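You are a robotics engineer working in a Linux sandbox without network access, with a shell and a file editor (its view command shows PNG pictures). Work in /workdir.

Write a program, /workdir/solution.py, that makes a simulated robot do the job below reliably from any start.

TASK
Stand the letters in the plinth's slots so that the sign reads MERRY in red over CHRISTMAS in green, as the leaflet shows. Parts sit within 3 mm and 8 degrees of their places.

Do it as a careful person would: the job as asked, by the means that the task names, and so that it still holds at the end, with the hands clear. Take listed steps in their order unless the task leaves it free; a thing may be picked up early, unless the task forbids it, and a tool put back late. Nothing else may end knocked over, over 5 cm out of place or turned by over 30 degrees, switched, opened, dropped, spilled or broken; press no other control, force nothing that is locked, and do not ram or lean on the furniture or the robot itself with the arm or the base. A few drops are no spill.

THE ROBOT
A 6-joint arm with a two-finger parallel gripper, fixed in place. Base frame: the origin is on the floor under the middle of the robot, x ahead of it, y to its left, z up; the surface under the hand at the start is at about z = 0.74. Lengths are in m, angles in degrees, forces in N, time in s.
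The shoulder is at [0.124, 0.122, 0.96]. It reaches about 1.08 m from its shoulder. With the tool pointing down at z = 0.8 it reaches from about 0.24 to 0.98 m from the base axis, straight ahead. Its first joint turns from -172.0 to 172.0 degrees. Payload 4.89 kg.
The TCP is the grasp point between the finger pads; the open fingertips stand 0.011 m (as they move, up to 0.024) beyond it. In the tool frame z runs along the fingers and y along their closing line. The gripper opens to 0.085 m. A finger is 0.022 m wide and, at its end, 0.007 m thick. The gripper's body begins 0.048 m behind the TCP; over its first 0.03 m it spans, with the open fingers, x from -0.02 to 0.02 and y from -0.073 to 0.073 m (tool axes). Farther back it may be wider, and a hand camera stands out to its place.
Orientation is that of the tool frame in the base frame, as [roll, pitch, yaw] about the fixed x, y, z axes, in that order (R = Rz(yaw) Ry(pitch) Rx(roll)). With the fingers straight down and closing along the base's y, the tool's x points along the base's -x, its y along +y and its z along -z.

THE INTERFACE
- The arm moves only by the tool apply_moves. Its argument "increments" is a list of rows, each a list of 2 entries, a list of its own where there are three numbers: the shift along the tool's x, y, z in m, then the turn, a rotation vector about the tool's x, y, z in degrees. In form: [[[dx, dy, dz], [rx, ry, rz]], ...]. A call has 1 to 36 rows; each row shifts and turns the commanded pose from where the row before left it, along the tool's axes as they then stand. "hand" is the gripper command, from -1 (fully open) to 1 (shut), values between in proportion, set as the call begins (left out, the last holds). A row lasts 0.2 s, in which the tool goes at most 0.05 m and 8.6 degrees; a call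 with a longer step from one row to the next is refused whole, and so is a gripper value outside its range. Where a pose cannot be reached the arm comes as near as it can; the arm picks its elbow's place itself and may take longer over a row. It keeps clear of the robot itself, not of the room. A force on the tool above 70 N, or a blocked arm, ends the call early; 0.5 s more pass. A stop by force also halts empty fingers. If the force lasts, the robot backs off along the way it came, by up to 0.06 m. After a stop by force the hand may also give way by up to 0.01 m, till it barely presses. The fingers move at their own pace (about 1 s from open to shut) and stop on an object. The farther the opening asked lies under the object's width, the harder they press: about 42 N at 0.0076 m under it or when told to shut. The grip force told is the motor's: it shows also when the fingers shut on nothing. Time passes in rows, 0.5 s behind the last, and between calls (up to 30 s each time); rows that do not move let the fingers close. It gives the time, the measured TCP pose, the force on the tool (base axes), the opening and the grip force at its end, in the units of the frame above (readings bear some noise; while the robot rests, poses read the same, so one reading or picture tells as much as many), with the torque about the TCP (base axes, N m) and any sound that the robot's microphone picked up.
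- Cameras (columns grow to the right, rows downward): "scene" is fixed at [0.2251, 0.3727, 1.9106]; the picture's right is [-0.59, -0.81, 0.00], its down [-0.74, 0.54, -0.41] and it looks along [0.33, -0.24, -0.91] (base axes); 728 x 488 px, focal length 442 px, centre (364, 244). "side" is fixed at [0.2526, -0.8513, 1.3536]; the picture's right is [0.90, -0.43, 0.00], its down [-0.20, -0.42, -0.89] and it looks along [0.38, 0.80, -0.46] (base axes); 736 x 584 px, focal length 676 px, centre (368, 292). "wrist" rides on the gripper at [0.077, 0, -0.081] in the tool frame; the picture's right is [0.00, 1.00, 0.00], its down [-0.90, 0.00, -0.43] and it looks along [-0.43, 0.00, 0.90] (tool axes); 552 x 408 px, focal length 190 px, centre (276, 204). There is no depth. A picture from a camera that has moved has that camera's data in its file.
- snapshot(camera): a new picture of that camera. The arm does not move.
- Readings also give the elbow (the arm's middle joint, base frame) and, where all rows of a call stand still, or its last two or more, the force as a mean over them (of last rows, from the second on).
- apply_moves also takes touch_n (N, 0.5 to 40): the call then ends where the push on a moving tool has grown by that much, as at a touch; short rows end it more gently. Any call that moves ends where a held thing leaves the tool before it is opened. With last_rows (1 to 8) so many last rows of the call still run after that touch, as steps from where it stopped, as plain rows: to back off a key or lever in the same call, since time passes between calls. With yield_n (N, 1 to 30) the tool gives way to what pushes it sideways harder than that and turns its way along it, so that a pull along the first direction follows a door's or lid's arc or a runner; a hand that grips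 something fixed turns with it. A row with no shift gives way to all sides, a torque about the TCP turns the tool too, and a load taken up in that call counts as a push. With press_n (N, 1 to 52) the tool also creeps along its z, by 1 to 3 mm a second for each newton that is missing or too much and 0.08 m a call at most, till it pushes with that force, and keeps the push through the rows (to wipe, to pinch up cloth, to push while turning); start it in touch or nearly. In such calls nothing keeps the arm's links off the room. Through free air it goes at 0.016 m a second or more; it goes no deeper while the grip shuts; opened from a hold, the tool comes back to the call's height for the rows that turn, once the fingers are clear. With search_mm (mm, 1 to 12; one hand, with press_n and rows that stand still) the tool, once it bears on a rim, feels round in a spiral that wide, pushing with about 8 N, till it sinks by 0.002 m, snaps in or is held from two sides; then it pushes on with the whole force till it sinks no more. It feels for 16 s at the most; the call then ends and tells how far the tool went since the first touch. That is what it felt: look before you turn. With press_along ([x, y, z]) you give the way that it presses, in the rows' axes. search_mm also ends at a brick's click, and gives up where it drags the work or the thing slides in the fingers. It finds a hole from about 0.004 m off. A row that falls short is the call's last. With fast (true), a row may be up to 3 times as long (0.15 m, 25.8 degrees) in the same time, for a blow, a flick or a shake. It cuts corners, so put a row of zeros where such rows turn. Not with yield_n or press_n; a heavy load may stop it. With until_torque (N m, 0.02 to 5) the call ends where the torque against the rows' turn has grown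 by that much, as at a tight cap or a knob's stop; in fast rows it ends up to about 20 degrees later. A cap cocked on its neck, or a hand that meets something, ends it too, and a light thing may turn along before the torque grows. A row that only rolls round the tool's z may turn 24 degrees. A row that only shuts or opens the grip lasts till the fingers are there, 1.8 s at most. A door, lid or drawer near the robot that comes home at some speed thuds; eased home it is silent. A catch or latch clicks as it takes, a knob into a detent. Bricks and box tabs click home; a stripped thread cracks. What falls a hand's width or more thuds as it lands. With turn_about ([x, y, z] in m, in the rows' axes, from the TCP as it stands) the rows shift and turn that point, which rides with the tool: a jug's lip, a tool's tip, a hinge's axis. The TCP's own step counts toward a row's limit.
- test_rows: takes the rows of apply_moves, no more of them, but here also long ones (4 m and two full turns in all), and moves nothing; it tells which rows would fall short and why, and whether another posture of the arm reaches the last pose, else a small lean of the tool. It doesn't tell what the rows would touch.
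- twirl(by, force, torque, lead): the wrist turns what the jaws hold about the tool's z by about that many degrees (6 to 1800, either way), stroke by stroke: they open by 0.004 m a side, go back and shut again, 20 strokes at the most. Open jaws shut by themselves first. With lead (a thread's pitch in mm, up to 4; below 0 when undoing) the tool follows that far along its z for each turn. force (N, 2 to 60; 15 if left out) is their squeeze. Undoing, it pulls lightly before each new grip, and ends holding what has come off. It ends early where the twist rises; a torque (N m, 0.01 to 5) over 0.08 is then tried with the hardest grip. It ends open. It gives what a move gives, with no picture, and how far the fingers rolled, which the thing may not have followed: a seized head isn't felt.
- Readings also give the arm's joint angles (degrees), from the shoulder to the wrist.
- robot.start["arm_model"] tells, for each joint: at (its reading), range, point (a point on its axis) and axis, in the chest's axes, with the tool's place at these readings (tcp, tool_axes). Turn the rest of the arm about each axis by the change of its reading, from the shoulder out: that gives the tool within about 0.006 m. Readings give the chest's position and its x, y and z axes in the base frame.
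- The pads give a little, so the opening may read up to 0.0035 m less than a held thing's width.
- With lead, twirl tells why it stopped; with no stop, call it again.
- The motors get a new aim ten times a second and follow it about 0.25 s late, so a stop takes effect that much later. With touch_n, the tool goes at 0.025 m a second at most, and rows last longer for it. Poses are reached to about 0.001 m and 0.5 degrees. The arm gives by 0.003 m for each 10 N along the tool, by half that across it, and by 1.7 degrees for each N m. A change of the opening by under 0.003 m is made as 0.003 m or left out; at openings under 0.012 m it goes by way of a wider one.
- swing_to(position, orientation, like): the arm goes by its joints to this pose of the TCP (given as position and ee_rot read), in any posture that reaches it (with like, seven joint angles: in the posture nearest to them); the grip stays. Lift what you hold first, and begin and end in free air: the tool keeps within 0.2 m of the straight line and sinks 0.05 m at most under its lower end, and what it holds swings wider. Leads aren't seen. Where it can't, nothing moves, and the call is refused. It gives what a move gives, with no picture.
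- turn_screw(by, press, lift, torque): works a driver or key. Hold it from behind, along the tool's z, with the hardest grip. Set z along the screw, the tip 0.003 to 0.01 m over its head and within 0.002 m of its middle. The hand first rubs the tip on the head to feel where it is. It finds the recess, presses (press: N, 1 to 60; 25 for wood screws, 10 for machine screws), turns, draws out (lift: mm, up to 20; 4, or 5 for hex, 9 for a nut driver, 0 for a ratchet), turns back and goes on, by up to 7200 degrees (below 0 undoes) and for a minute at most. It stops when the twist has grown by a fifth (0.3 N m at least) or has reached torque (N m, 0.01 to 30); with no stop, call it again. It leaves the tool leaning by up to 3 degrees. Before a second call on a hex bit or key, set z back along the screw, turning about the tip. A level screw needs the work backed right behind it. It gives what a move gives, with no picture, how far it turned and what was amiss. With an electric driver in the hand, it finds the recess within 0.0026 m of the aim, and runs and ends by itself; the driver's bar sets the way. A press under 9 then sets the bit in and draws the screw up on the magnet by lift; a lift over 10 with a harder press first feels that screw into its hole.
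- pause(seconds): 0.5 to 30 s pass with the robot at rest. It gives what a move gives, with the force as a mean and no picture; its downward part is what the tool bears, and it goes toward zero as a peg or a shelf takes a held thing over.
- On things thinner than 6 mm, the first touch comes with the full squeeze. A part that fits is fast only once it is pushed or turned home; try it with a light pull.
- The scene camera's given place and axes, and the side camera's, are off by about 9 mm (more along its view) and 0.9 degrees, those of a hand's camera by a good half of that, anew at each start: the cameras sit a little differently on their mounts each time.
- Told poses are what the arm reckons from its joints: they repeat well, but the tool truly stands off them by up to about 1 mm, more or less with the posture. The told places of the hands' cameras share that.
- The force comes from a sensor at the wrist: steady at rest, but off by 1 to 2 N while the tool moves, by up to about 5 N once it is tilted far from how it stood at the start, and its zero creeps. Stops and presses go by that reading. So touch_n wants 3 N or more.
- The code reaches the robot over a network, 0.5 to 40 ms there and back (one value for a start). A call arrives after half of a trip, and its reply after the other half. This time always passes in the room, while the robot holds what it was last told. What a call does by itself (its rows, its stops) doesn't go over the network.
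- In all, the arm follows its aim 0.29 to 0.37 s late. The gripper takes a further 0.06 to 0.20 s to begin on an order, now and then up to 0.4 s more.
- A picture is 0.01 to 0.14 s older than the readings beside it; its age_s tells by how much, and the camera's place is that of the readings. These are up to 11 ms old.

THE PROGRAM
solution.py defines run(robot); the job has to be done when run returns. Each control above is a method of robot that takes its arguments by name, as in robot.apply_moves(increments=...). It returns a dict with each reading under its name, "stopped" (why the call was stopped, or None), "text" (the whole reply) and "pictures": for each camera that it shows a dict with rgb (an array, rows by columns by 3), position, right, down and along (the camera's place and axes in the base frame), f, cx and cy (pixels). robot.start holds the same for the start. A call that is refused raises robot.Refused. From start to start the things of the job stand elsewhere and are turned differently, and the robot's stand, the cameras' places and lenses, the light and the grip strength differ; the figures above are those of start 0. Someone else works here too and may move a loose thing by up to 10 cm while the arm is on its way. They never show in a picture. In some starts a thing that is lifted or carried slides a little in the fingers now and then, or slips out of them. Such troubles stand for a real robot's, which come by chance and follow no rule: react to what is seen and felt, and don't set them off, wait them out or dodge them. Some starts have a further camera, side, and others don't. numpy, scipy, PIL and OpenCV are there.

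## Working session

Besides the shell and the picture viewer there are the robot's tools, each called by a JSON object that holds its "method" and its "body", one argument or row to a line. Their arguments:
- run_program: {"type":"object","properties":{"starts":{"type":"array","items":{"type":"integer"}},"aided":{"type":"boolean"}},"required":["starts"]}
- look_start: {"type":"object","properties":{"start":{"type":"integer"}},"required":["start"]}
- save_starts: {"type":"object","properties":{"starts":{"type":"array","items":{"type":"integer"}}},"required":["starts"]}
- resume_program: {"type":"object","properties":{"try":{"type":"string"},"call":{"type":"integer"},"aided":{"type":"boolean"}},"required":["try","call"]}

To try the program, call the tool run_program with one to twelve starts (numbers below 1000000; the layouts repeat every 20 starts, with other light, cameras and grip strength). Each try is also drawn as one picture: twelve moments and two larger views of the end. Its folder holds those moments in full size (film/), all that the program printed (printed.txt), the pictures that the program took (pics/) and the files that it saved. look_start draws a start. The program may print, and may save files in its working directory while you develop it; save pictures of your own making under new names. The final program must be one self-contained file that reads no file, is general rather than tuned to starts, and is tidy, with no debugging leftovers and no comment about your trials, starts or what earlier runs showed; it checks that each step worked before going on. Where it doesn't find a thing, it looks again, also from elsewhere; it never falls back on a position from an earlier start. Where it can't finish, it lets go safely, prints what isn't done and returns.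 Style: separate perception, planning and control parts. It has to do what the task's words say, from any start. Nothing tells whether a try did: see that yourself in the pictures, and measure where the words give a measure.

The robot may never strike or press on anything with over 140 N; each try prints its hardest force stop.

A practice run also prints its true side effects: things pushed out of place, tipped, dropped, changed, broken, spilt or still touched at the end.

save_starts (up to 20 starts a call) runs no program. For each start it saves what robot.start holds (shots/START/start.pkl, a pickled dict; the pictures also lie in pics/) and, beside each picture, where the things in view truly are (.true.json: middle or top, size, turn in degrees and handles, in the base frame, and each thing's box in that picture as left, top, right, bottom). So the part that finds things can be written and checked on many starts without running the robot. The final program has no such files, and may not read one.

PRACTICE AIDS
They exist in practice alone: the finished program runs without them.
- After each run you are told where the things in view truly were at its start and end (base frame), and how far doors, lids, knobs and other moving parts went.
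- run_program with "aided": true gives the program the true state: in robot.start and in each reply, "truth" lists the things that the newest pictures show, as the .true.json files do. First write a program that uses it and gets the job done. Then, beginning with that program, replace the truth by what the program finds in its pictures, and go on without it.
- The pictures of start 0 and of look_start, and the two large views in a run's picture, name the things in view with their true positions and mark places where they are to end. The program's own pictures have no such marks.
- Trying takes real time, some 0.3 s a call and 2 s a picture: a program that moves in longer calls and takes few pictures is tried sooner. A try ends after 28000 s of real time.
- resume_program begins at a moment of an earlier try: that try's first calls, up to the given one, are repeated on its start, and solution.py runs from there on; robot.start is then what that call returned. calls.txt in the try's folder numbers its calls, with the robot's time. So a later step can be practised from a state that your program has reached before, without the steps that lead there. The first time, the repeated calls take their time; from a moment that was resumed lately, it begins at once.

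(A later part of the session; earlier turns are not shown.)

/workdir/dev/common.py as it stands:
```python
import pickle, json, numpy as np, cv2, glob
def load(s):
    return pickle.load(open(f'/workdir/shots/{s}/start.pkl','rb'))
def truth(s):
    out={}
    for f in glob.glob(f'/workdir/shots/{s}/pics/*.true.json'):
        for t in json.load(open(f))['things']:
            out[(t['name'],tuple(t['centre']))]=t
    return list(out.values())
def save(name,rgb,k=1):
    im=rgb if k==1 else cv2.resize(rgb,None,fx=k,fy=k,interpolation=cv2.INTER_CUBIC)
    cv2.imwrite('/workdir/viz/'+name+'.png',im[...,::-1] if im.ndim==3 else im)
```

View /workdir/viz/g0.png

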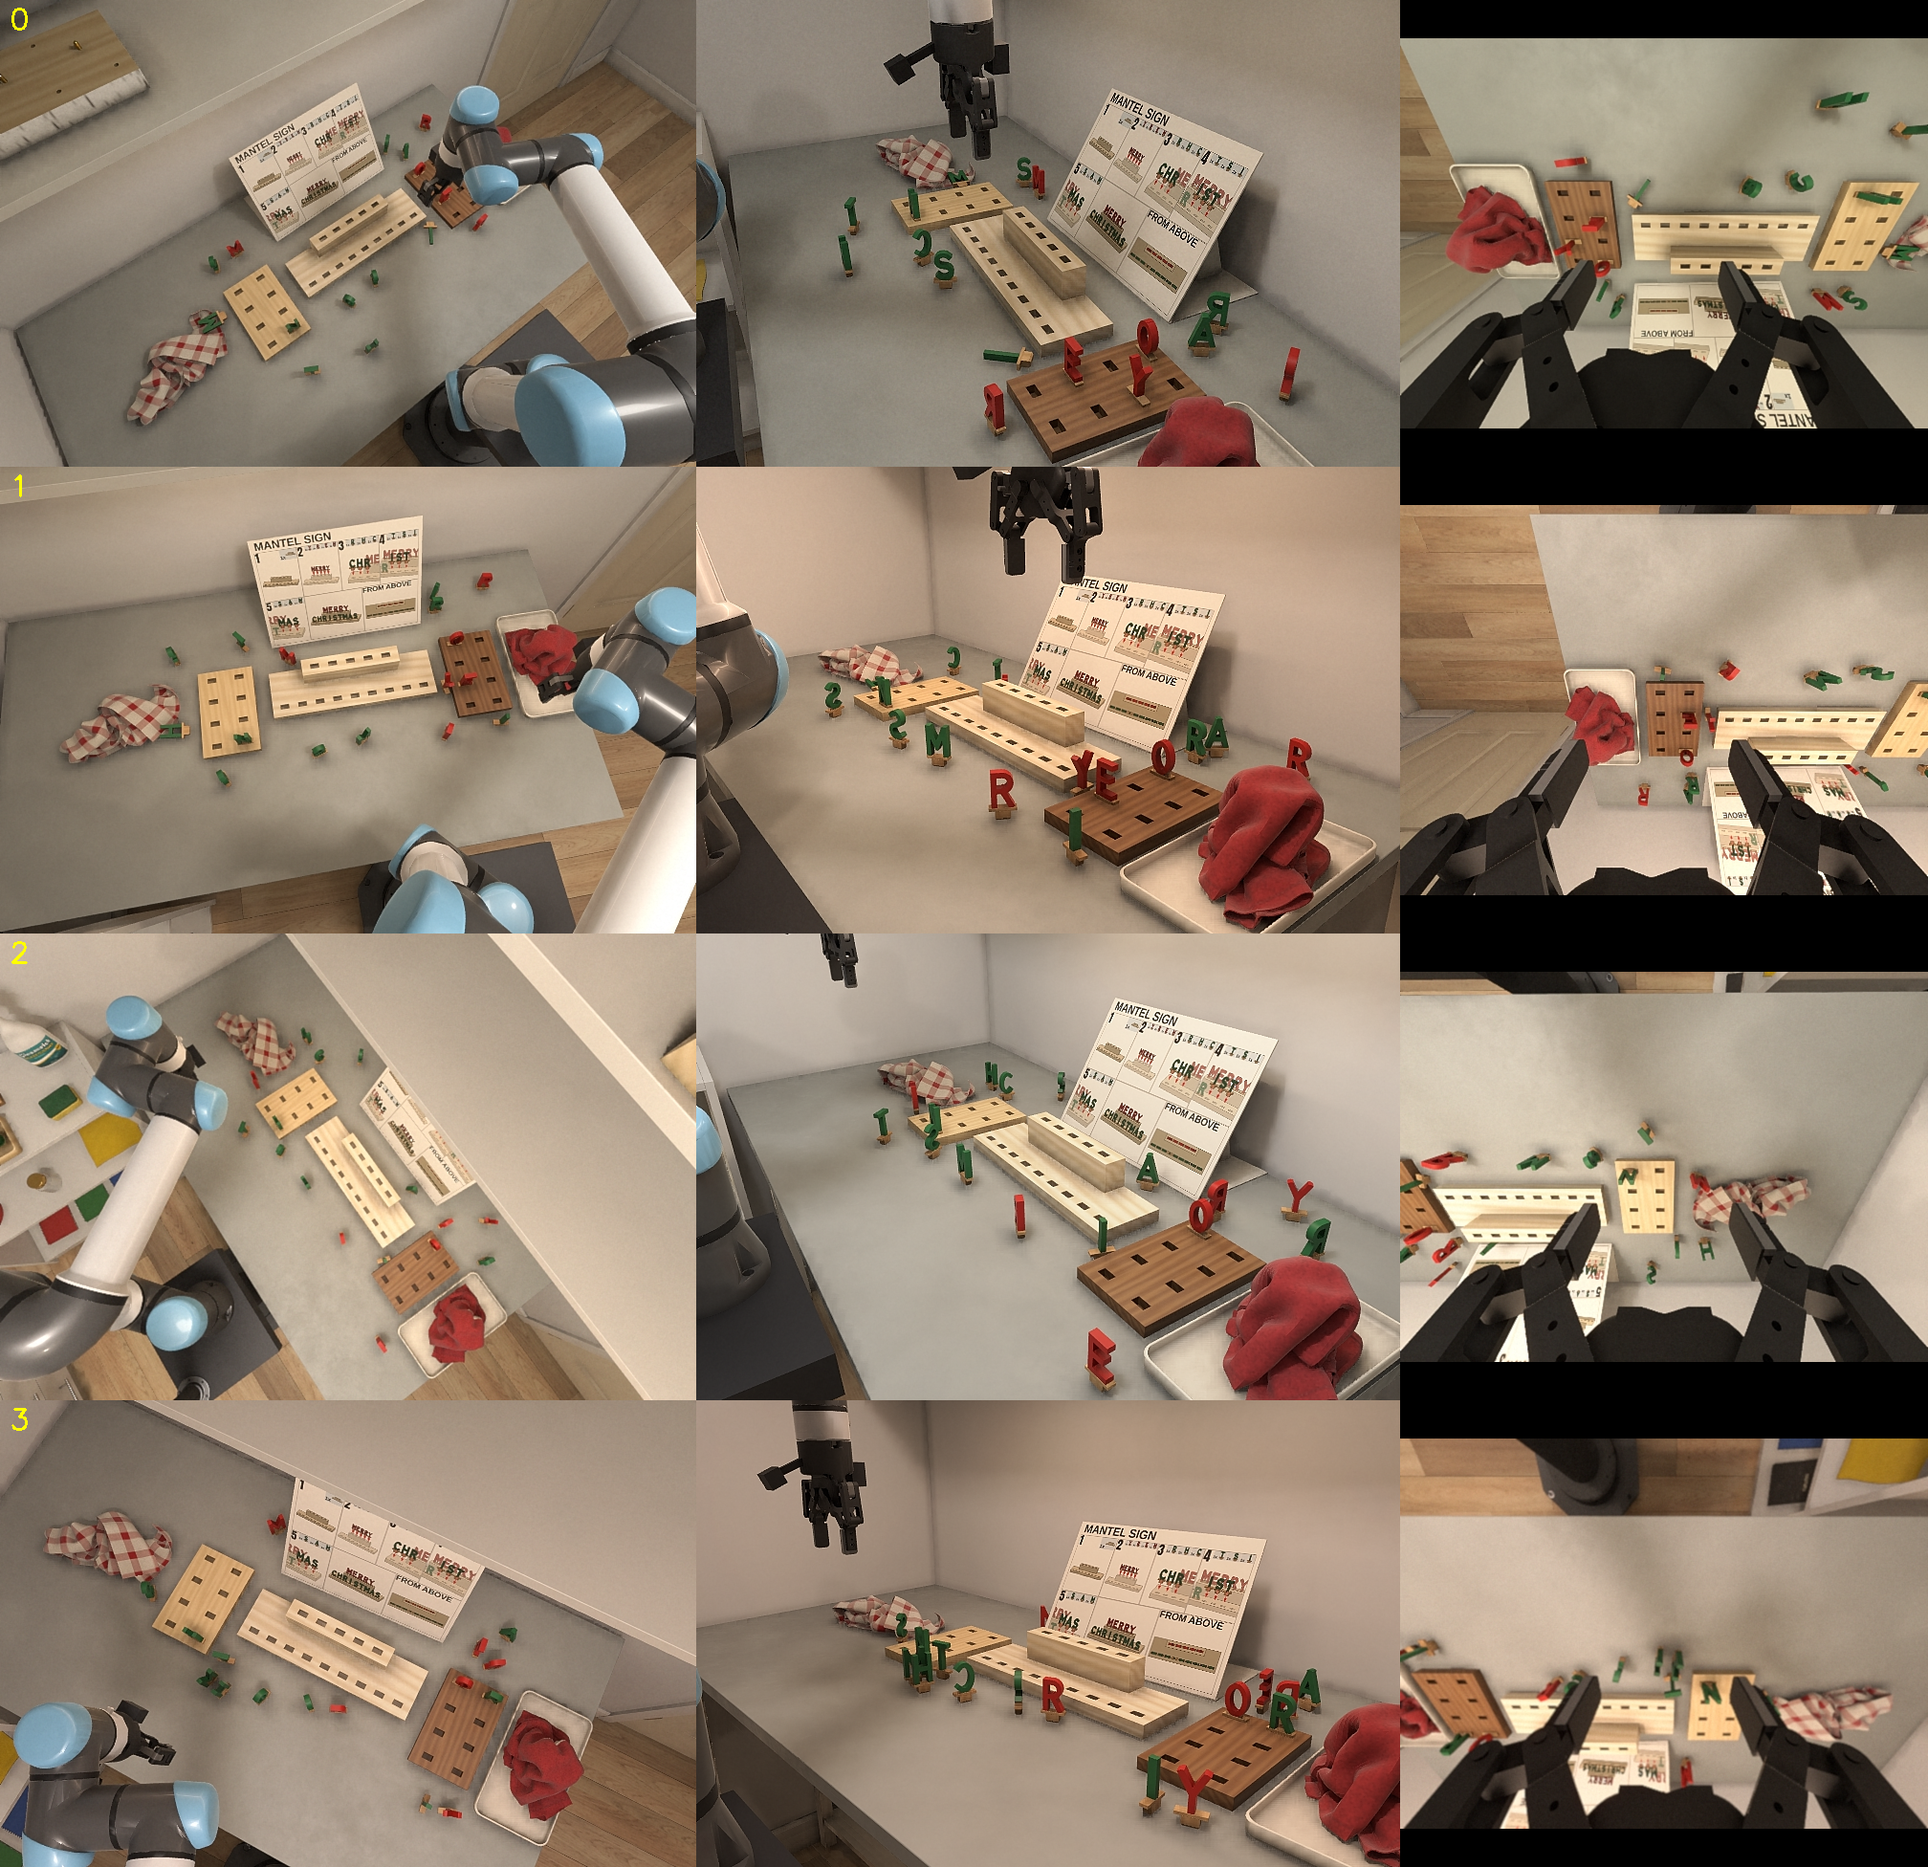

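View /workdir/viz/g1.png

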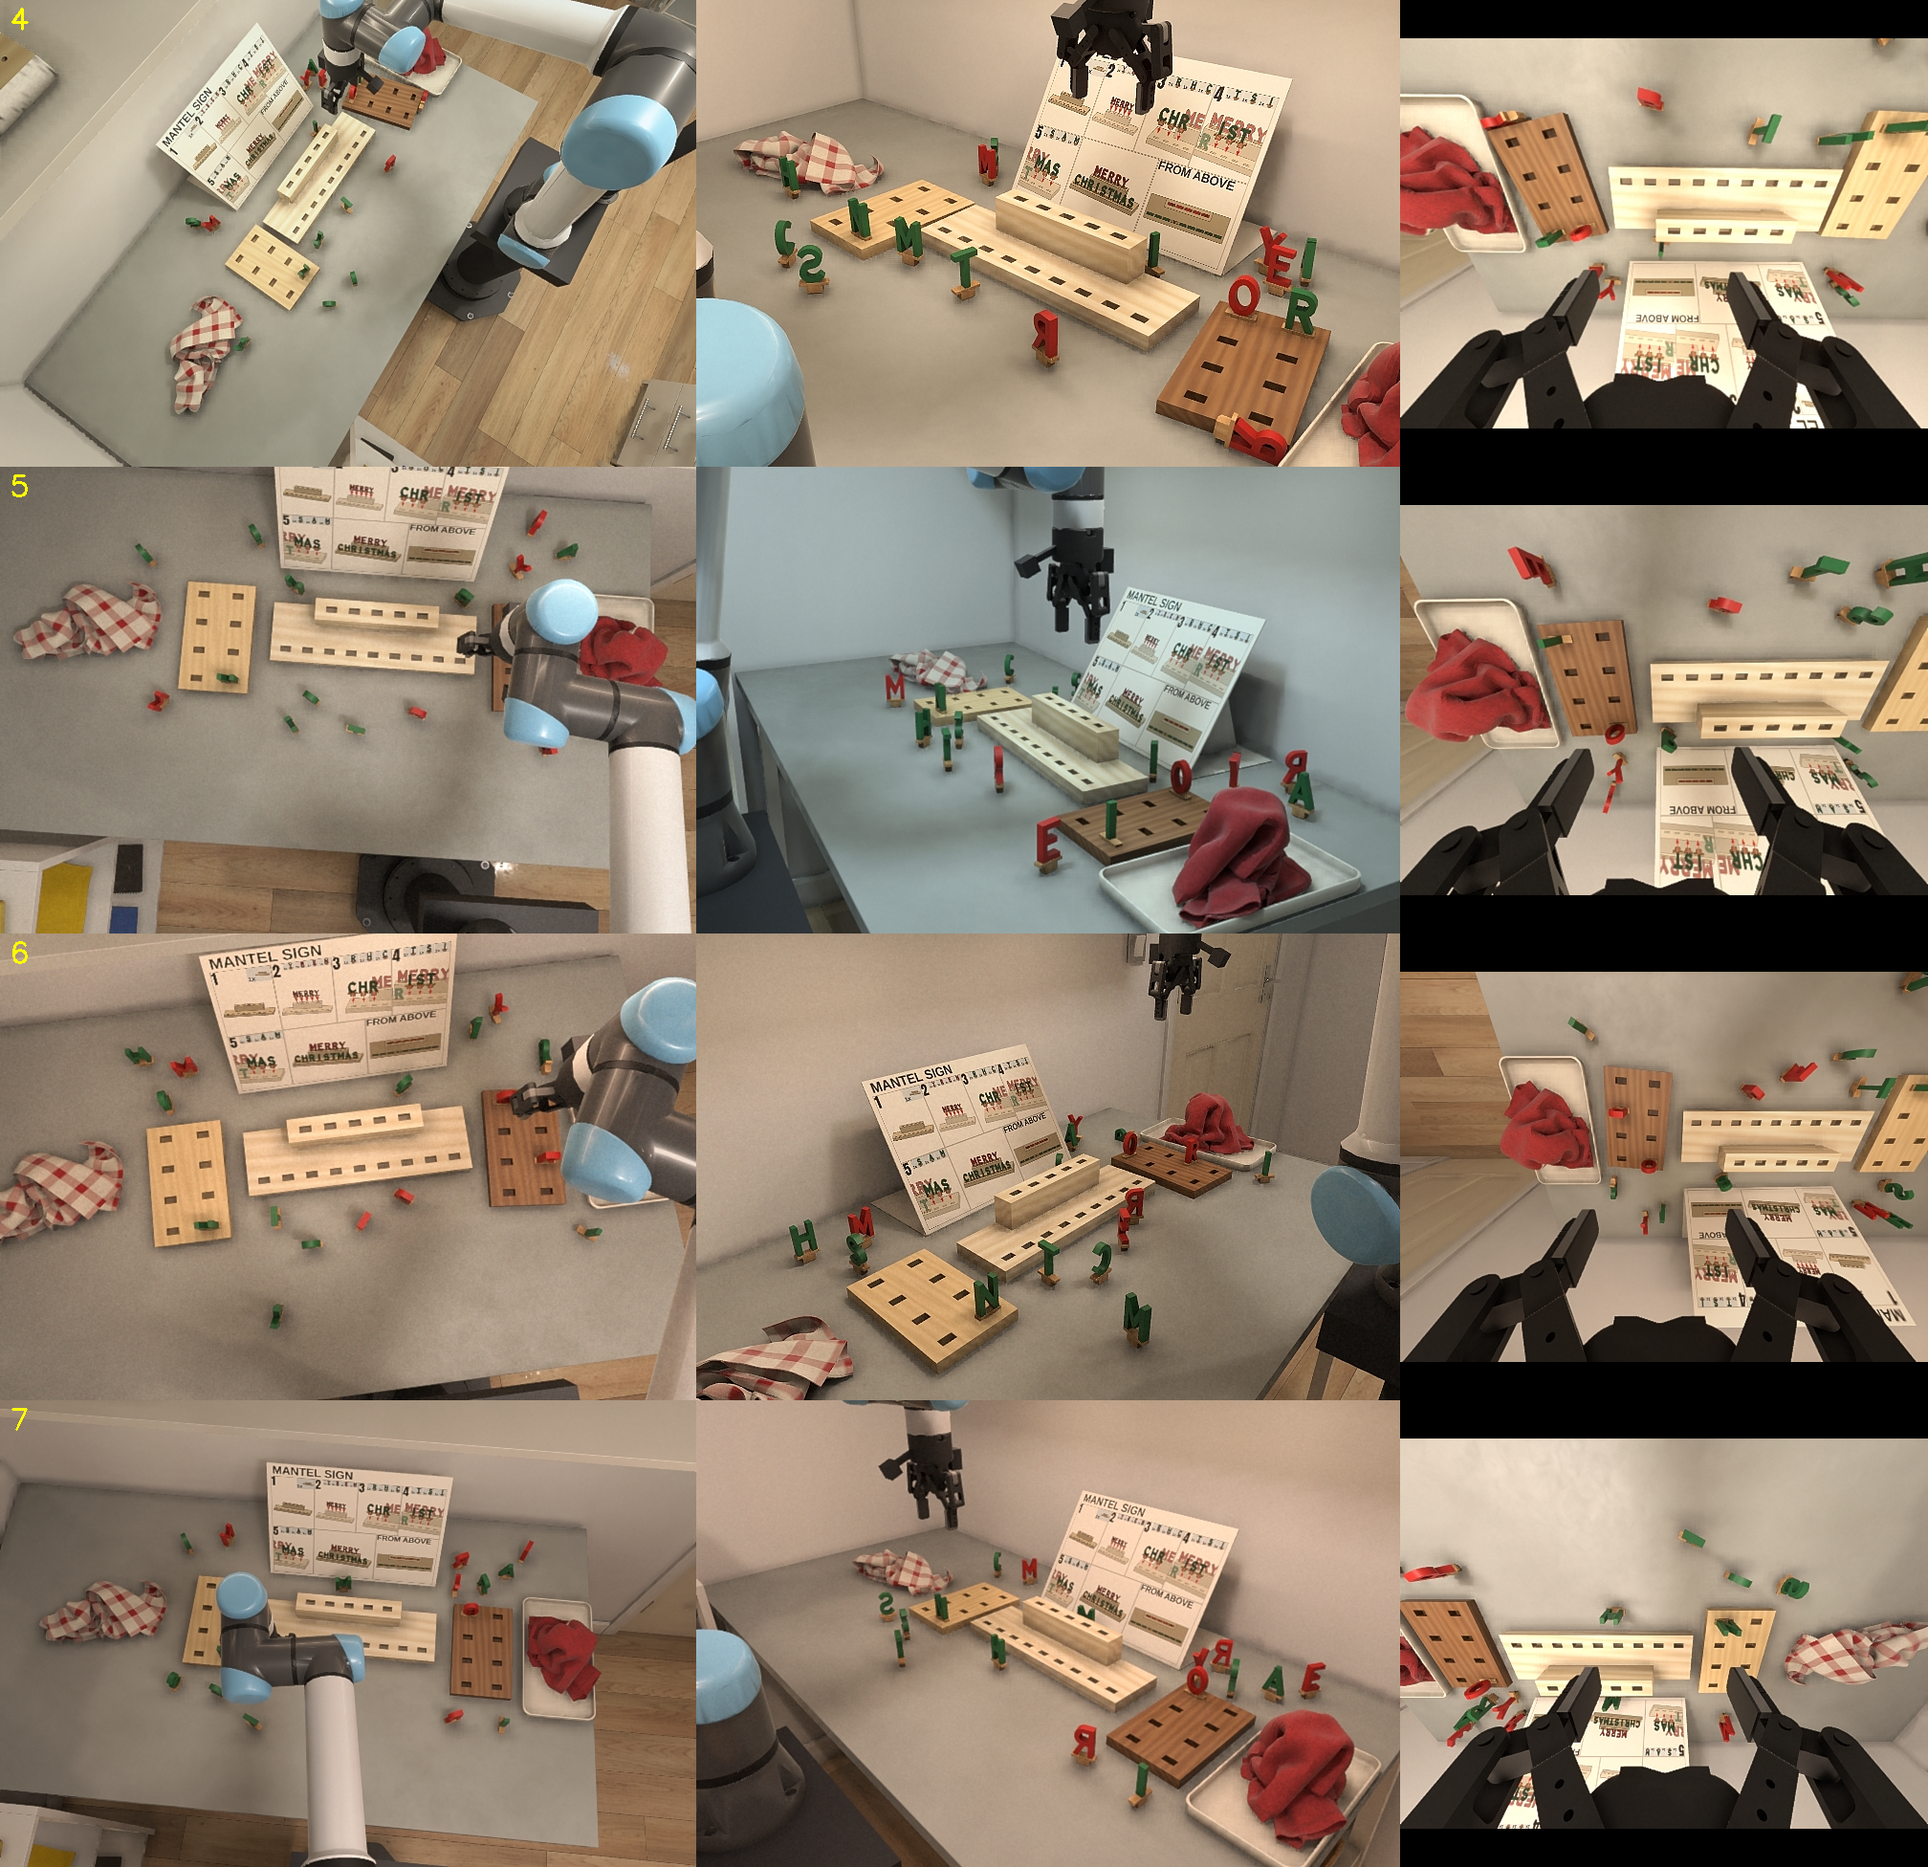

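```bash
cd /workdir/dev; python3 -c "
from common import *
from scipy.spatial.transform import Rotation as Rot
np.set_printoptions(precision=4,suppress=True,linewidth=200)
for s in range(20):
    st=load(s); R=Rot.from_euler('xyz',st['ee_rot'],degrees=True).as_matrix(); w=st['pictures']['wrist']
    print(s,R.T@(w['position']-st['position']),R.T@w['right'],R.T@w['along'],'scene',st['pictures']['scene']['position'],'side',st['pictures']['side']['position'], st['joint angles'])
for s in range(20):
    for t in truth(s):
        if t.get('tilt',0): print(s,{k:v for k,v in t.items() if k!='box'})
"
```

```text
0 [ 0.0775  0.0003 -0.0816] [-0.0016  1.     -0.0004] [-0.4304 -0.0003  0.9027] scene [0.2251 0.3727 1.9106] side [ 0.2526 -0.8513  1.3536] [-27.7, -6.9, 0.0, 107.1, 100.0, 90.0, -27.3]
1 [ 0.0768 -0.0004 -0.0813] [-0.0018  1.      0.0009] [-0.4319 -0.0015  0.902 ] scene [0.1991 0.2471 1.9128] side [ 0.0369 -0.684   1.1704] [-48.0, -14.0, 0.0, 108.0, 94.0, 90.1, -48.0]
2 [ 0.0768  0.0006 -0.0814] [ 0.      1.     -0.0021] [-0.4305  0.0018  0.9026] scene [ 0.4856 -0.0601  1.9176] side [ 0.1185 -0.7245  1.2636] [38.0, 7.3, 0.0, 91.7, 99.1, 90.0, 38.0]
3 [ 0.0768 -0.0005 -0.0818] [0.001  1.     0.0001] [-0.4297  0.0004  0.903 ] scene [0.5536 0.0461 1.9036] side [ 0.0057 -0.5237  1.1508] [29.2, 1.2, 0.0, 106.9, 108.1, 90.0, 29.2]
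4 [ 0.0763 -0.     -0.0815] [0.0002 1.     0.0008] [-0.4306 -0.0007  0.9025] scene [0.312  0.5538 1.8405] side [-0.071  -0.3921  1.2894] [-3.4, 9.7, 0.0, 95.2, 104.9, 90.0, -3.4]
5 [ 0.0764 -0.0009 -0.0814] [-0.0004  1.      0.0004] [-0.4303 -0.0006  0.9027] scene [0.4433 0.3193 1.9402] side [ 0.0605 -0.9018  1.2499] [-6.7, 10.3, 0.0, 97.3, 107.6, 90.0, -6.7]
6 [ 0.0771  0.0009 -0.0814] [-0.0002  1.     -0.0003] [-0.43    0.0001  0.9029] scene [0.4203 0.1459 1.8655] side [0.0405 0.7858 1.2686] [-29.8, 6.2, 0.0, 88.9, 95.1, 90.0, -29.9]
7 [ 0.0761  0.0004 -0.0816] [0.0006 1.     0.0006] [-0.4294 -0.0003  0.9031] scene [0.1418 0.0104 2.2355] side [-0.0128 -0.6509  1.3449] [9.1, 1.2, 0.0, 103.9, 105.1, 90.0, 9.1]
8 [ 0.0773 -0.0002 -0.0815] [-0.0006  1.      0.0012] [-0.4286 -0.0015  0.9034] scene [0.4293 0.4265 1.9308] side [-0.2204  0.83    1.1948] [-17.5, 3.9, 0.0, 92.4, 96.3, 90.0, -17.5]
9 [ 0.0772  0.0007 -0.0813] [ 0.0013  1.     -0.0001] [-0.4313  0.0006  0.9021] scene [ 0.1347 -0.1491  2.1742] side [ 0.3337 -0.7953  1.3066] [-13.9, 0.0, 0.0, 102.8, 102.7, 90.0, -13.8]
10 [ 0.0767  0.0005 -0.0813] [ 0.      1.     -0.0007] [-0.4327  0.0006  0.9015] scene [0.2488 0.3542 1.8914] side [ 0.1927 -0.6745  1.3313] [-34.5, 3.3, 0.0, 94.7, 98.0, 90.0, -34.5]
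11 [ 0.0774  0.0004 -0.0811] [0.0016 1.     0.0002] [-0.4301  0.0004  0.9029] scene [ 0.3296 -0.2513  1.8265] side [-0.0755 -0.7143  1.0812] [24.3, -5.6, 0.0, 112.2, 106.5, 90.0, 24.8]
12 [ 0.076  -0.0003 -0.0815] [-0.0017  1.     -0.0007] [-0.4303  0.      0.9028] scene [ 0.5048 -0.0638  1.884 ] side [ 0.0484 -0.7267  1.2952] [-46.9, -13.1, 0.0, 110.4, 97.2, 90.1, -46.9]
13 [ 0.0766 -0.0002 -0.0815] [0.0001 1.     0.0001] [-0.4319 -0.0001  0.902 ] scene [ 0.2168 -0.0731  2.1977] side [0.0416 0.9255 1.174 ] [-39.3, -7.7, 0.0, 118.5, 110.8, 90.0, -39.3]
14 [ 0.0761 -0.0004 -0.0813] [ 0.0016  1.     -0.0006] [-0.4313  0.0012  0.9022] scene [0.2944 0.4488 1.8704] side [ 0.1076 -0.696   1.3199] [-22.7, 7.1, 0.0, 93.3, 100.4, 90.0, -22.7]
15 [ 0.0761  0.     -0.0815] [-0.0004  1.     -0.0005] [-0.4297  0.0003  0.903 ] scene [0.2718 0.1784 1.8633] side [0.1949 0.901  1.3095] [-47.2, -1.3, 0.0, 110.8, 109.5, 90.0, -47.2]
16 [ 0.0776  0.0002 -0.0817] [0.0022 1.     0.0008] [-0.4315  0.0003  0.9021] scene [0.3436 0.2471 1.8953] side [-0.0743 -0.5292  1.0935] [41.8, 6.1, 0.0, 97.3, 103.5, 90.0, 41.7]
17 [ 0.0767 -0.0007 -0.0815] [ 0.001   1.     -0.0013] [-0.4304  0.0016  0.9027] scene [0.1922 0.4196 2.1778] side [ 0.0574 -0.5473  1.3363] [-10.3, -3.4, 0.0, 101.3, 97.9, 90.0, -10.4]
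18 [ 0.0763 -0.0005 -0.0815] [0.0006 1.     0.0004] [-0.4313 -0.0001  0.9022] scene [0.4086 0.4714 1.8848] side [ 0.0206 -0.4873  1.3212] [35.5, -0.6, 0.0, 103.2, 102.6, 90.0, 35.5]
19 [ 0.0768 -0.0007 -0.0815] [-0.0002  1.      0.0007] [-0.4294 -0.0008  0.9031] scene [0.3277 0.1859 1.8881] side [ 0.2501 -1.034   1.3999] [15.9, 11.0, 0.0, 83.3, 94.3, 90.0, 15.8]
0 {'name': 'green letter i', 'centre': [0.527, -0.136, 0.746], 'size': [0.04, 0.013, 0.073], 'yaw': 53.0, 'tilt': 90, 'foot_top_z': [0.74, 0.753]}
0 {'name': 'green letter m', 'centre': [0.676, 0.524, 0.75], 'size': [0.04, 0.013, 0.073], 'yaw': 176.0, 'tilt': 83, 'foot_top_z': [0.739, 0.761]}
1 {'name': 'green letter h', 'centre': [0.585, 0.631, 0.751], 'size': [0.04, 0.013, 0.073], 'yaw': -5.0, 'tilt': 84, 'foot_top_z': [0.739, 0.763]}
4 {'name': 'red letter r', 'centre': [0.5, -0.179, 0.759], 'size': [0.04, 0.013, 0.073], 'yaw': -77.0, 'tilt': 94, 'foot_top_z': [0.736, 0.781]}
6 {'name': 'green letter r', 'centre': [0.777, -0.287, 0.759], 'size': [0.04, 0.013, 0.073], 'yaw': -8.0, 'tilt': 94, 'foot_top_z': [0.736, 0.781]}
11 {'name': 'green letter r', 'centre': [0.426, -0.39, 0.758], 'size': [0.04, 0.013, 0.073], 'yaw': 3.0, 'tilt': 96, 'foot_top_z': [0.734, 0.782]}
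12 {'name': 'green letter i', 'centre': [0.726, -0.228, 0.746], 'size': [0.04, 0.013, 0.073], 'yaw': -90.0, 'tilt': 90, 'foot_top_z': [0.74, 0.753]}
13 {'name': 'red letter e', 'centre': [0.872, -0.091, 0.758], 'size': [0.04, 0.013, 0.073], 'yaw': 43.0, 'tilt': 95, 'foot_top_z': [0.735, 0.782]}
16 {'name': 'red letter r', 'centre': [0.534, -0.122, 0.746], 'size': [0.04, 0.013, 0.073], 'yaw': -111.0, 'tilt': 90, 'foot_top_z': [0.74, 0.753]}
18 {'name': 'green letter a', 'centre': [0.881, -0.182, 0.746], 'size': [0.04, 0.013, 0.073], 'yaw': 29.0, 'tilt': 90, 'foot_top_z': [0.74, 0.753]}
19 {'name': 'red letter e', 'centre': [0.563, -0.089, 0.758], 'size': [0.04, 0.013, 0.073], 'yaw': -169.0, 'tilt': 95, 'foot_top_z': [0.735, 0.782]}
19 {'name': 'green letter a', 'centre': [0.859, -0.167, 0.755], 'size': [0.04, 0.013, 0.073], 'yaw': -28.0, 'tilt': 106, 'foot_top_z': [0.725, 0.784]}
```

```bash
cd /workdir; cat > solution.py <<'E'
import numpy as np, time, pickle
from scipy.spatial.transform import Rotation as Rot
def pose(r):
    return np.array(r['position']), Rot.from_euler('xyz',r['ee_rot'],degrees=True).as_matrix()
def rows(p0,R0,p1,R1):
    rv=Rot.from_matrix(R0.T@R1).as_rotvec()
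    n=int(max(1,np.ceil(np.linalg.norm(p1-p0)/0.045),np.ceil(np.degrees(np.linalg.norm(rv))/8)))
    out=[];R=R0
    for i in range(n):
        out.append([list(R.T@(p1-p0)/n),list(np.degrees(rv/n))]); R=R@Rot.from_rotvec(rv/n).as_matrix()
    return out
def down(yaw):
    return Rot.from_euler('xyz',[180,0,180+yaw],degrees=True).as_matrix()
def run(robot):
    r=robot.start
    print(dir(robot))
    def go(p,R,**k):
        nonlocal r
        t=time.time()
        r=robot.apply_moves(increments=rows(*pose(r),np.array(p),R),**k)
        print('go',p,'real',round(time.time()-t,2),list(r['pictures']),r['position'],r['ee_rot'],r['time_s'],r['gripper_width'])
    go([0.5,0.06,0.95],down(0),hand=1.0)
    print(r['text']); print(r.keys())
    t=time.time(); s=robot.snapshot(camera='wrist'); print(time.time()-t,s.keys(),s['text'],s['pictures']['wrist']['age_s'])
    print(robot.test_rows(increments=[[[-0.6,0,0],[0,0,0]]]))
    print(robot.test_rows(increments=[[[0,0,0],[0,0,170]],[[0,0,0],[0,0,100]]]))
    print(robot.test_rows(increments=[[[0.1,0,0],[0,0,0]]]))
    for h in [0.8,0.6,0.4,0.2,0,-0.5,-1,0.5]:
        go([0.5,0.06,0.95],down(0),hand=h)
        s=robot.pause(seconds=1); print(h,s['gripper_width'],s['position'],s['ee_rot'],s['ft_force'])
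    go([0.5,0.3,0.95],down(90)); s=robot.pause(seconds=0.5); print(s['text'])
    go([0.5,0.3,0.95],down(90)); s=robot.pause(seconds=0.5); print(s['text'])
E
```

```text
(no output)
```

{"method": "run_program", "body": {
  "starts": [0]
}}

```text
start 0: the program ran to its end; ended at 31 s after 25 calls; force stops 0; side effects: none; picture: runs/002_start0/film.png
truly, at the start (base frame, m): red letter m middle [0.812, 0.368, 0.776], turned 91.0 degrees; red letter e middle [0.584, -0.234, 0.782], turned -90.0 degrees; red letter r middle [0.457, -0.261, 0.776], turned 95.0 degrees; red letter r middle [0.838, -0.375, 0.776], turned -144.0 degrees; red letter y middle [0.644, -0.306, 0.782], turned -90.0 degrees; green letter c middle [0.495, 0.193, 0.776], turned -157.0 degrees; green letter h middle [0.36, 0.218, 0.776], turned -91.0 degrees; green letter r middle [0.845, -0.214, 0.776], turned 132.0 degrees; green letter i middle [0.527, -0.136, 0.746], turned 53.0 degrees; green letter s middle [0.506, 0.097, 0.776], turned -20.0 degrees; green letter t middle [0.402, 0.377, 0.776], turned 62.0 degrees; green letter m middle [0.676, 0.524, 0.75], turned 176.0 degrees; green letter a middle [0.79, -0.251, 0.776], turned -31.0 degrees; green letter s middle [0.809, 0.44, 0.776], turned -18.0 degrees; stepped sign plinth middle [0.634, 0.06, 0.781], turned -90.0 degrees; red letter o middle [0.704, -0.234, 0.782], turned -90.0 degrees
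truly, at the end (base frame, m): red letter m middle [0.812, 0.368, 0.776], turned 91.0 degrees; red letter e middle [0.584, -0.234, 0.782], turned -90.0 degrees; red letter r middle [0.457, -0.261, 0.776], turned 95.0 degrees; red letter r middle [0.838, -0.375, 0.776], turned -144.0 degrees; red letter y middle [0.644, -0.306, 0.782], turned -90.0 degrees; green letter c middle [0.495, 0.193, 0.776], turned -157.0 degrees; green letter h middle [0.36, 0.218, 0.776], turned -91.0 degrees; green letter r middle [0.845, -0.214, 0.776], turned 132.0 degrees; green letter i middle [0.527, -0.136, 0.746], turned 53.0 degrees; green letter s middle [0.506, 0.097, 0.776], turned -20.0 degrees; green letter t middle [0.402, 0.377, 0.776], turned 62.0 degrees; green letter m middle [0.676, 0.524, 0.75], turned 176.0 degrees; green letter a middle [0.79, -0.251, 0.776], turned -31.0 degrees; green letter s middle [0.809, 0.44, 0.776], turned -18.0 degrees; green letter n middle [0.524, 0.354, 0.782], turned -90.0 degrees; pale letter holder middle [0.614, 0.39, 0.75], turned -90.0 degrees
oulder); short by 0.002 m and 85.0 degrees; another posture of the arm reaches the last pose)', 'pictures': {}}
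{'stopped': None, 'text': 'every row is in reach', 'every row is in reach': '', 'pictures': {}}
go [0.5, 0.06, 0.95] real 0.89 [] [0.5002, 0.0599, 0.9499] [179.8, -0.2, -179.9] 3.1 0.008
0.8 0.008 [0.5002, 0.0599, 0.9499] [179.8, -0.2, -179.9] [0.1, -0.5, 0.2]
go [0.5, 0.06, 0.95] real 0.83 [] [0.5002, 0.0599, 0.95] [-179.9, 0.2, 179.6] 6.1 0.0168
0.6 0.0168 [0.5002, 0.0599, 0.9499] [-179.9, 0.2, 179.6] [-0.3, -0.8, 0.0]
go [0.5, 0.06, 0.95] real 0.78 [] [0.5002, 0.0599, 0.9499] [179.8, -0.2, -179.9] 9.0 0.0259
0.4 0.0259 [0.5002, 0.0599, 0.9499] [179.8, -0.2, -179.9] [-0.1, -0.2, 0.2]
go [0.5, 0.06, 0.95] real 0.79 [] [0.5001, 0.0599, 0.95] [-179.9, 0.2, -179.9] 12.0 0.0339
0.2 0.0339 [0.5001, 0.0599, 0.95] [-179.9, 0.2, -179.9] [0.3, -0.4, -0.6]
go [0.5, 0.06, 0.95] real 0.84 [] [0.4993, 0.0604, 0.9501] [-179.9, 0.2, -179.9] 14.9 0.0429
0 0.0429 [0.4993, 0.0604, 0.9501] [-179.9, 0.2, -179.9] [0.5, -0.3, -0.3]
go [0.5, 0.06, 0.95] real 0.83 [] [0.5001, 0.06, 0.9501] [179.8, -0.2, -179.9] 17.8 0.064
-0.5 0.064 [0.5001, 0.06, 0.9501] [179.8, -0.2, -179.9] [-0.4, -0.3, 0.2]
go [0.5, 0.06, 0.95] real 0.91 [] [0.5001, 0.06, 0.9501] [179.8, -0.2, -179.9] 20.8 0.0848
-1 0.0848 [0.5001, 0.06, 0.9501] [179.8, -0.2, -179.9] [0.1, -0.4, -0.1]
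go [0.5, 0.06, 0.95] real 0.89 [] [0.5002, 0.0599, 0.95] [-179.5, 0.0, 179.5] 23.7 0.0211
0.5 0.0211 [0.5003, 0.0599, 0.9501] [-179.5, 0.0, 179.5] [-0.5, -0.4, 0.1]
go [0.5, 0.3, 0.95] real 1.79 [] [0.4986, 0.3004, 0.9499] [-179.9, 0.1, -89.8] 28.2 0.0211
time_s: 29.2
position: [0.4989, 0.3, 0.9501]
ee_rot: [-179.8, 0.2, -90.0]
ft_force: [-0.1, -0.3, 0.1]
mean force: [0.05, -0.24, 0.06]
moment: [0.02, -0.01, -0.01]
gripper_width: 0.0211
gripper_force: 0.1
joint angles: [19.7, 9.4, 0.0, 109.2, 118.8, 89.9, -70.3]
elbow: [0.1229, 0.03, 1.379]
chest position: [0.0, 0.0002, 0.9599]
chest axes: [[1.0, 0.0, 0.0], [0.0, 1.0, 0.0], [0.0, 0.0, 1.0]]
go [0.5, 0.3, 0.95] real 0.7 [] [0.5005, 0.2987, 0.9504] [-179.9, 0.2, -90.0] 30.1 0.0211
time_s: 31.1
position: [0.5005, 0.2987, 0.9504]
ee_rot: [-179.8, 0.2, -90.0]
ft_force: [-0.2, -0.6, 0.3]
mean force: [-0.23, -0.61, -0.14]
moment: [0.08, -0.02, 0.0]
gripper_width: 0.0211
gripper_force: 0.0
joint angles: [19.5, 9.4, 0.0, 109.1, 118.7, 89.9, -70.5]
elbow: [0.1229, 0.03, 1.379]
chest position: [0.0, 0.0002, 0.9599]
chest axes: [[1.0, 0.0, 0.0], [0.0, 1.0, 0.0], [0.0, 0.0, 1.0]]
```

```bash
cd /workdir; ls runs/002_start0 runs/002_start0/*/; head -c 3000 runs/002_start0/printed.txt; cat runs/002_start0/calls.txt | head -8
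```

```text
runs/002_start0:
calls.txt
film
film.png
pics
printed.txt
solution.py

runs/002_start0/film/:
00_0s.png
01_6s.png
02_6s.png
03_12s.png
04_12s.png
05_18s.png
06_18s.png
07_24s.png
08_24s.png
09_29s.png
10_29s.png
11_31s.png

runs/002_start0/pics/:
000_scene.json
000_scene.png
000_side.json
000_side.png
000_wrist.json
000_wrist.png
002_wrist.json
002_wrist.png
['Refused', '__class__', '__copy__', '__deepcopy__', '__delattr__', '__dict__', '__dir__', '__doc__', '__eq__', '__firstlineno__', '__format__', '__ge__', '__getattr__', '__getattribute__', '__getstate__', '__gt__', '__hash__', '__init__', '__init_subclass__', '__le__', '__lt__', '__module__', '__ne__', '__new__', '__reduce__', '__reduce_ex__', '__repr__', '__setattr__', '__sizeof__', '__static_attributes__', '__str__', '__subclasshook__', '__weakref__', '_answer', '_n', 'start']
go [0.5, 0.06, 0.95] real 1.1 [] [0.5001, 0.0602, 0.9497] [-179.8, 0.1, -179.9] 1.7 0.0
time_s: 1.7
position: [0.5001, 0.0602, 0.9497]
ee_rot: [-179.8, 0.1, -179.9]
ft_force: [0.1, -0.2, 0.2]
moment: [0.03, 0.0, 0.02]
gripper_width: 0.0
gripper_force: 27.0
joint angles: [-9.7, -2.4, 0.0, 122.0, 119.7, 90.2, -9.7]
elbow: [0.0429, 0.0099, 1.385]
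joints allow a turn about the tool's z of: [180.0, -160.0]
chest position: [0.0, 0.0002, 0.9599]
chest axes: [[1.0, 0.0001, 0.0], [-0.0001, 1.0, 0.0], [0.0, 0.0, 1.0]]
dict_keys(['stopped', 'text', 'time_s', 'position', 'ee_rot', 'ft_force', 'moment', 'gripper_width', 'gripper_force', 'joint angles', 'elbow', "joints allow a turn about the tool's z of", 'chest position', 'chest axes', 'pictures'])
0.4560859203338623 dict_keys(['stopped', 'text', 'taken', 'pictures']) taken 0.024
{'stopped': None, 'text': 'would fall short: row 1 (row 1: joint 3 at its end (1 is at the shoulder); short by 0.148 m and 0.0 degrees; no clear posture reaches the last pose from here)', 'would fall short': 'row 1 (row 1: joint 3 at its end (1 is at the shoulder); short by 0.148 m and 0.0 degrees; no clear posture reaches the last pose from here)', 'pictures': {}}
{'stopped': None, 'text': 'would fall short: row 2 (row 2: joint 6 at its end (1 is at the shoulder); short by 0.002 m and 85.0 degrees; another posture of the arm reaches the last pose)', 'would fall short': 'row 2 (row 2: joint 6 at its end (1 is at the shoulder); short by 0.002 m and 85.0 degrees; another posture of the arm reaches the last pose)', 'pictures': {}}
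{'stopped': None, 'text': 'every row is in reach', 'every row is in reach': '', 'pictures': {}}
go [0.5, 0.06, 0.95] real 0.89 [] [0.5002, 0.0599, 0.9499] [179.8, -0.2, -179.9] 3.1 0.008
0.8 0.008 [0.5002, 0.0599, 0.9499] [179.8, -0.2, -179.9] [0.1, -0.5, 0.2]
go [0.5, 0.06, 0.95] real 0.83 [] [0.5002, 0.0599, 0.95] [-179.9, 0.2, 179.6] 6.1 0.0168
0.6 0.0168 [0.5002, 0.0599, 0.9499] [-179.9, 0.2, 179.6] [-0.3, -0.8, 0.0]
go [0.5, 0.06, 0.95] real 0.78 [] [0.5002, 0.0599, 0.9499] [179.8, -0.2, -179.9] 9.0 0.0259
0.4 0.0259 [0.5002, 0.0599, 0.9499] [179.8, -0.2, -179.9] [-0.1, -0.2, 0.2]
go [0.5, 0.06, 0.95] real 0.79 [] [0.5001, 0.0599, 0.95] [-179.9, 0.2, -179.9] 12.0 0.0339
0.2 0.0339 [0.5001, 0.0599, 0.95] [-179.9, 0.2, -179.9] [0.3, -0.4, -0.6]
go [0.5, 0.06, 0.95] real 0.84 [] [0.4993, 0.0604, 0.9501] [-179.9, 0.2, -179.9] 14.9 0.0429
0 0.0429 [0.4993, 0.0604, 0.9501] [-179.9, 0.2, -179.9] [0.5, -0.3, -0.3]
go [0.5, 0.06, 0.95] r1 1.7 s apply_moves
2 1.7 s snapshot
3 1.7 s test_rows
4 1.7 s test_rows
5 1.7 s test_rows
6 3.1 s apply_moves
7 4.7 s pause
8 6.1 s apply_moves
```

```bash
cd /workdir/dev; cat >> common.py <<'E'
def ray(p,u,v):
    return np.array(p['along'])+(u-p['cx'])/p['f']*np.array(p['right'])+(v-p['cy'])/p['f']*np.array(p['down'])
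def onplane(p,u,v,val=0.74,ax=2):
    d=ray(p,u,v); o=np.array(p['position']); return o+d*(val-o[ax])/d[ax]
def proj(p,X):
    d=np.asarray(X)-p['position']; z=d@p['along']
    return np.stack([p['cx']+p['f']*(d@p['right'])/z,p['cy']+p['f']*(d@p['down'])/z],-1)
def ortho(p,z=0.74,x=(0.15,1.25),y=(-0.7,1.2),res=0.002):
    X,Y=np.meshgrid(np.arange(x[1],x[0],-res),np.arange(y[1],y[0],-res),indexing='ij')
    uv=proj(p,np.stack([X,Y,np.full_like(X,z)],-1)).astype(np.float32)
    return cv2.remap(p['rgb'],uv[...,0],uv[...,1],cv2.INTER_LINEAR)
np.set_printoptions(precision=4,suppress=True,linewidth=200)
E
python3 -c "
from common import *
rows=[]
for s in range(8,20):
    st=load(s); r=st['pictures']['scene']['rgb'].copy(); cv2.putText(r,str(s),(10,30),0,1,(255,255,0),2); rows.append(cv2.resize(r,None,fx=0.85,fy=0.85,interpolation=cv2.INTER_AREA))
save('a',np.vstack([np.hstack(rows[i:i+3]) for i in range(0,12,3)]))
p=load(0)['pictures']['side']
print(onplane(p,324,169),onplane(p,680,415))
"
```

```text
[0.9869 0.9915 0.74  ] [ 1.003  -0.3349  0.74  ]
```

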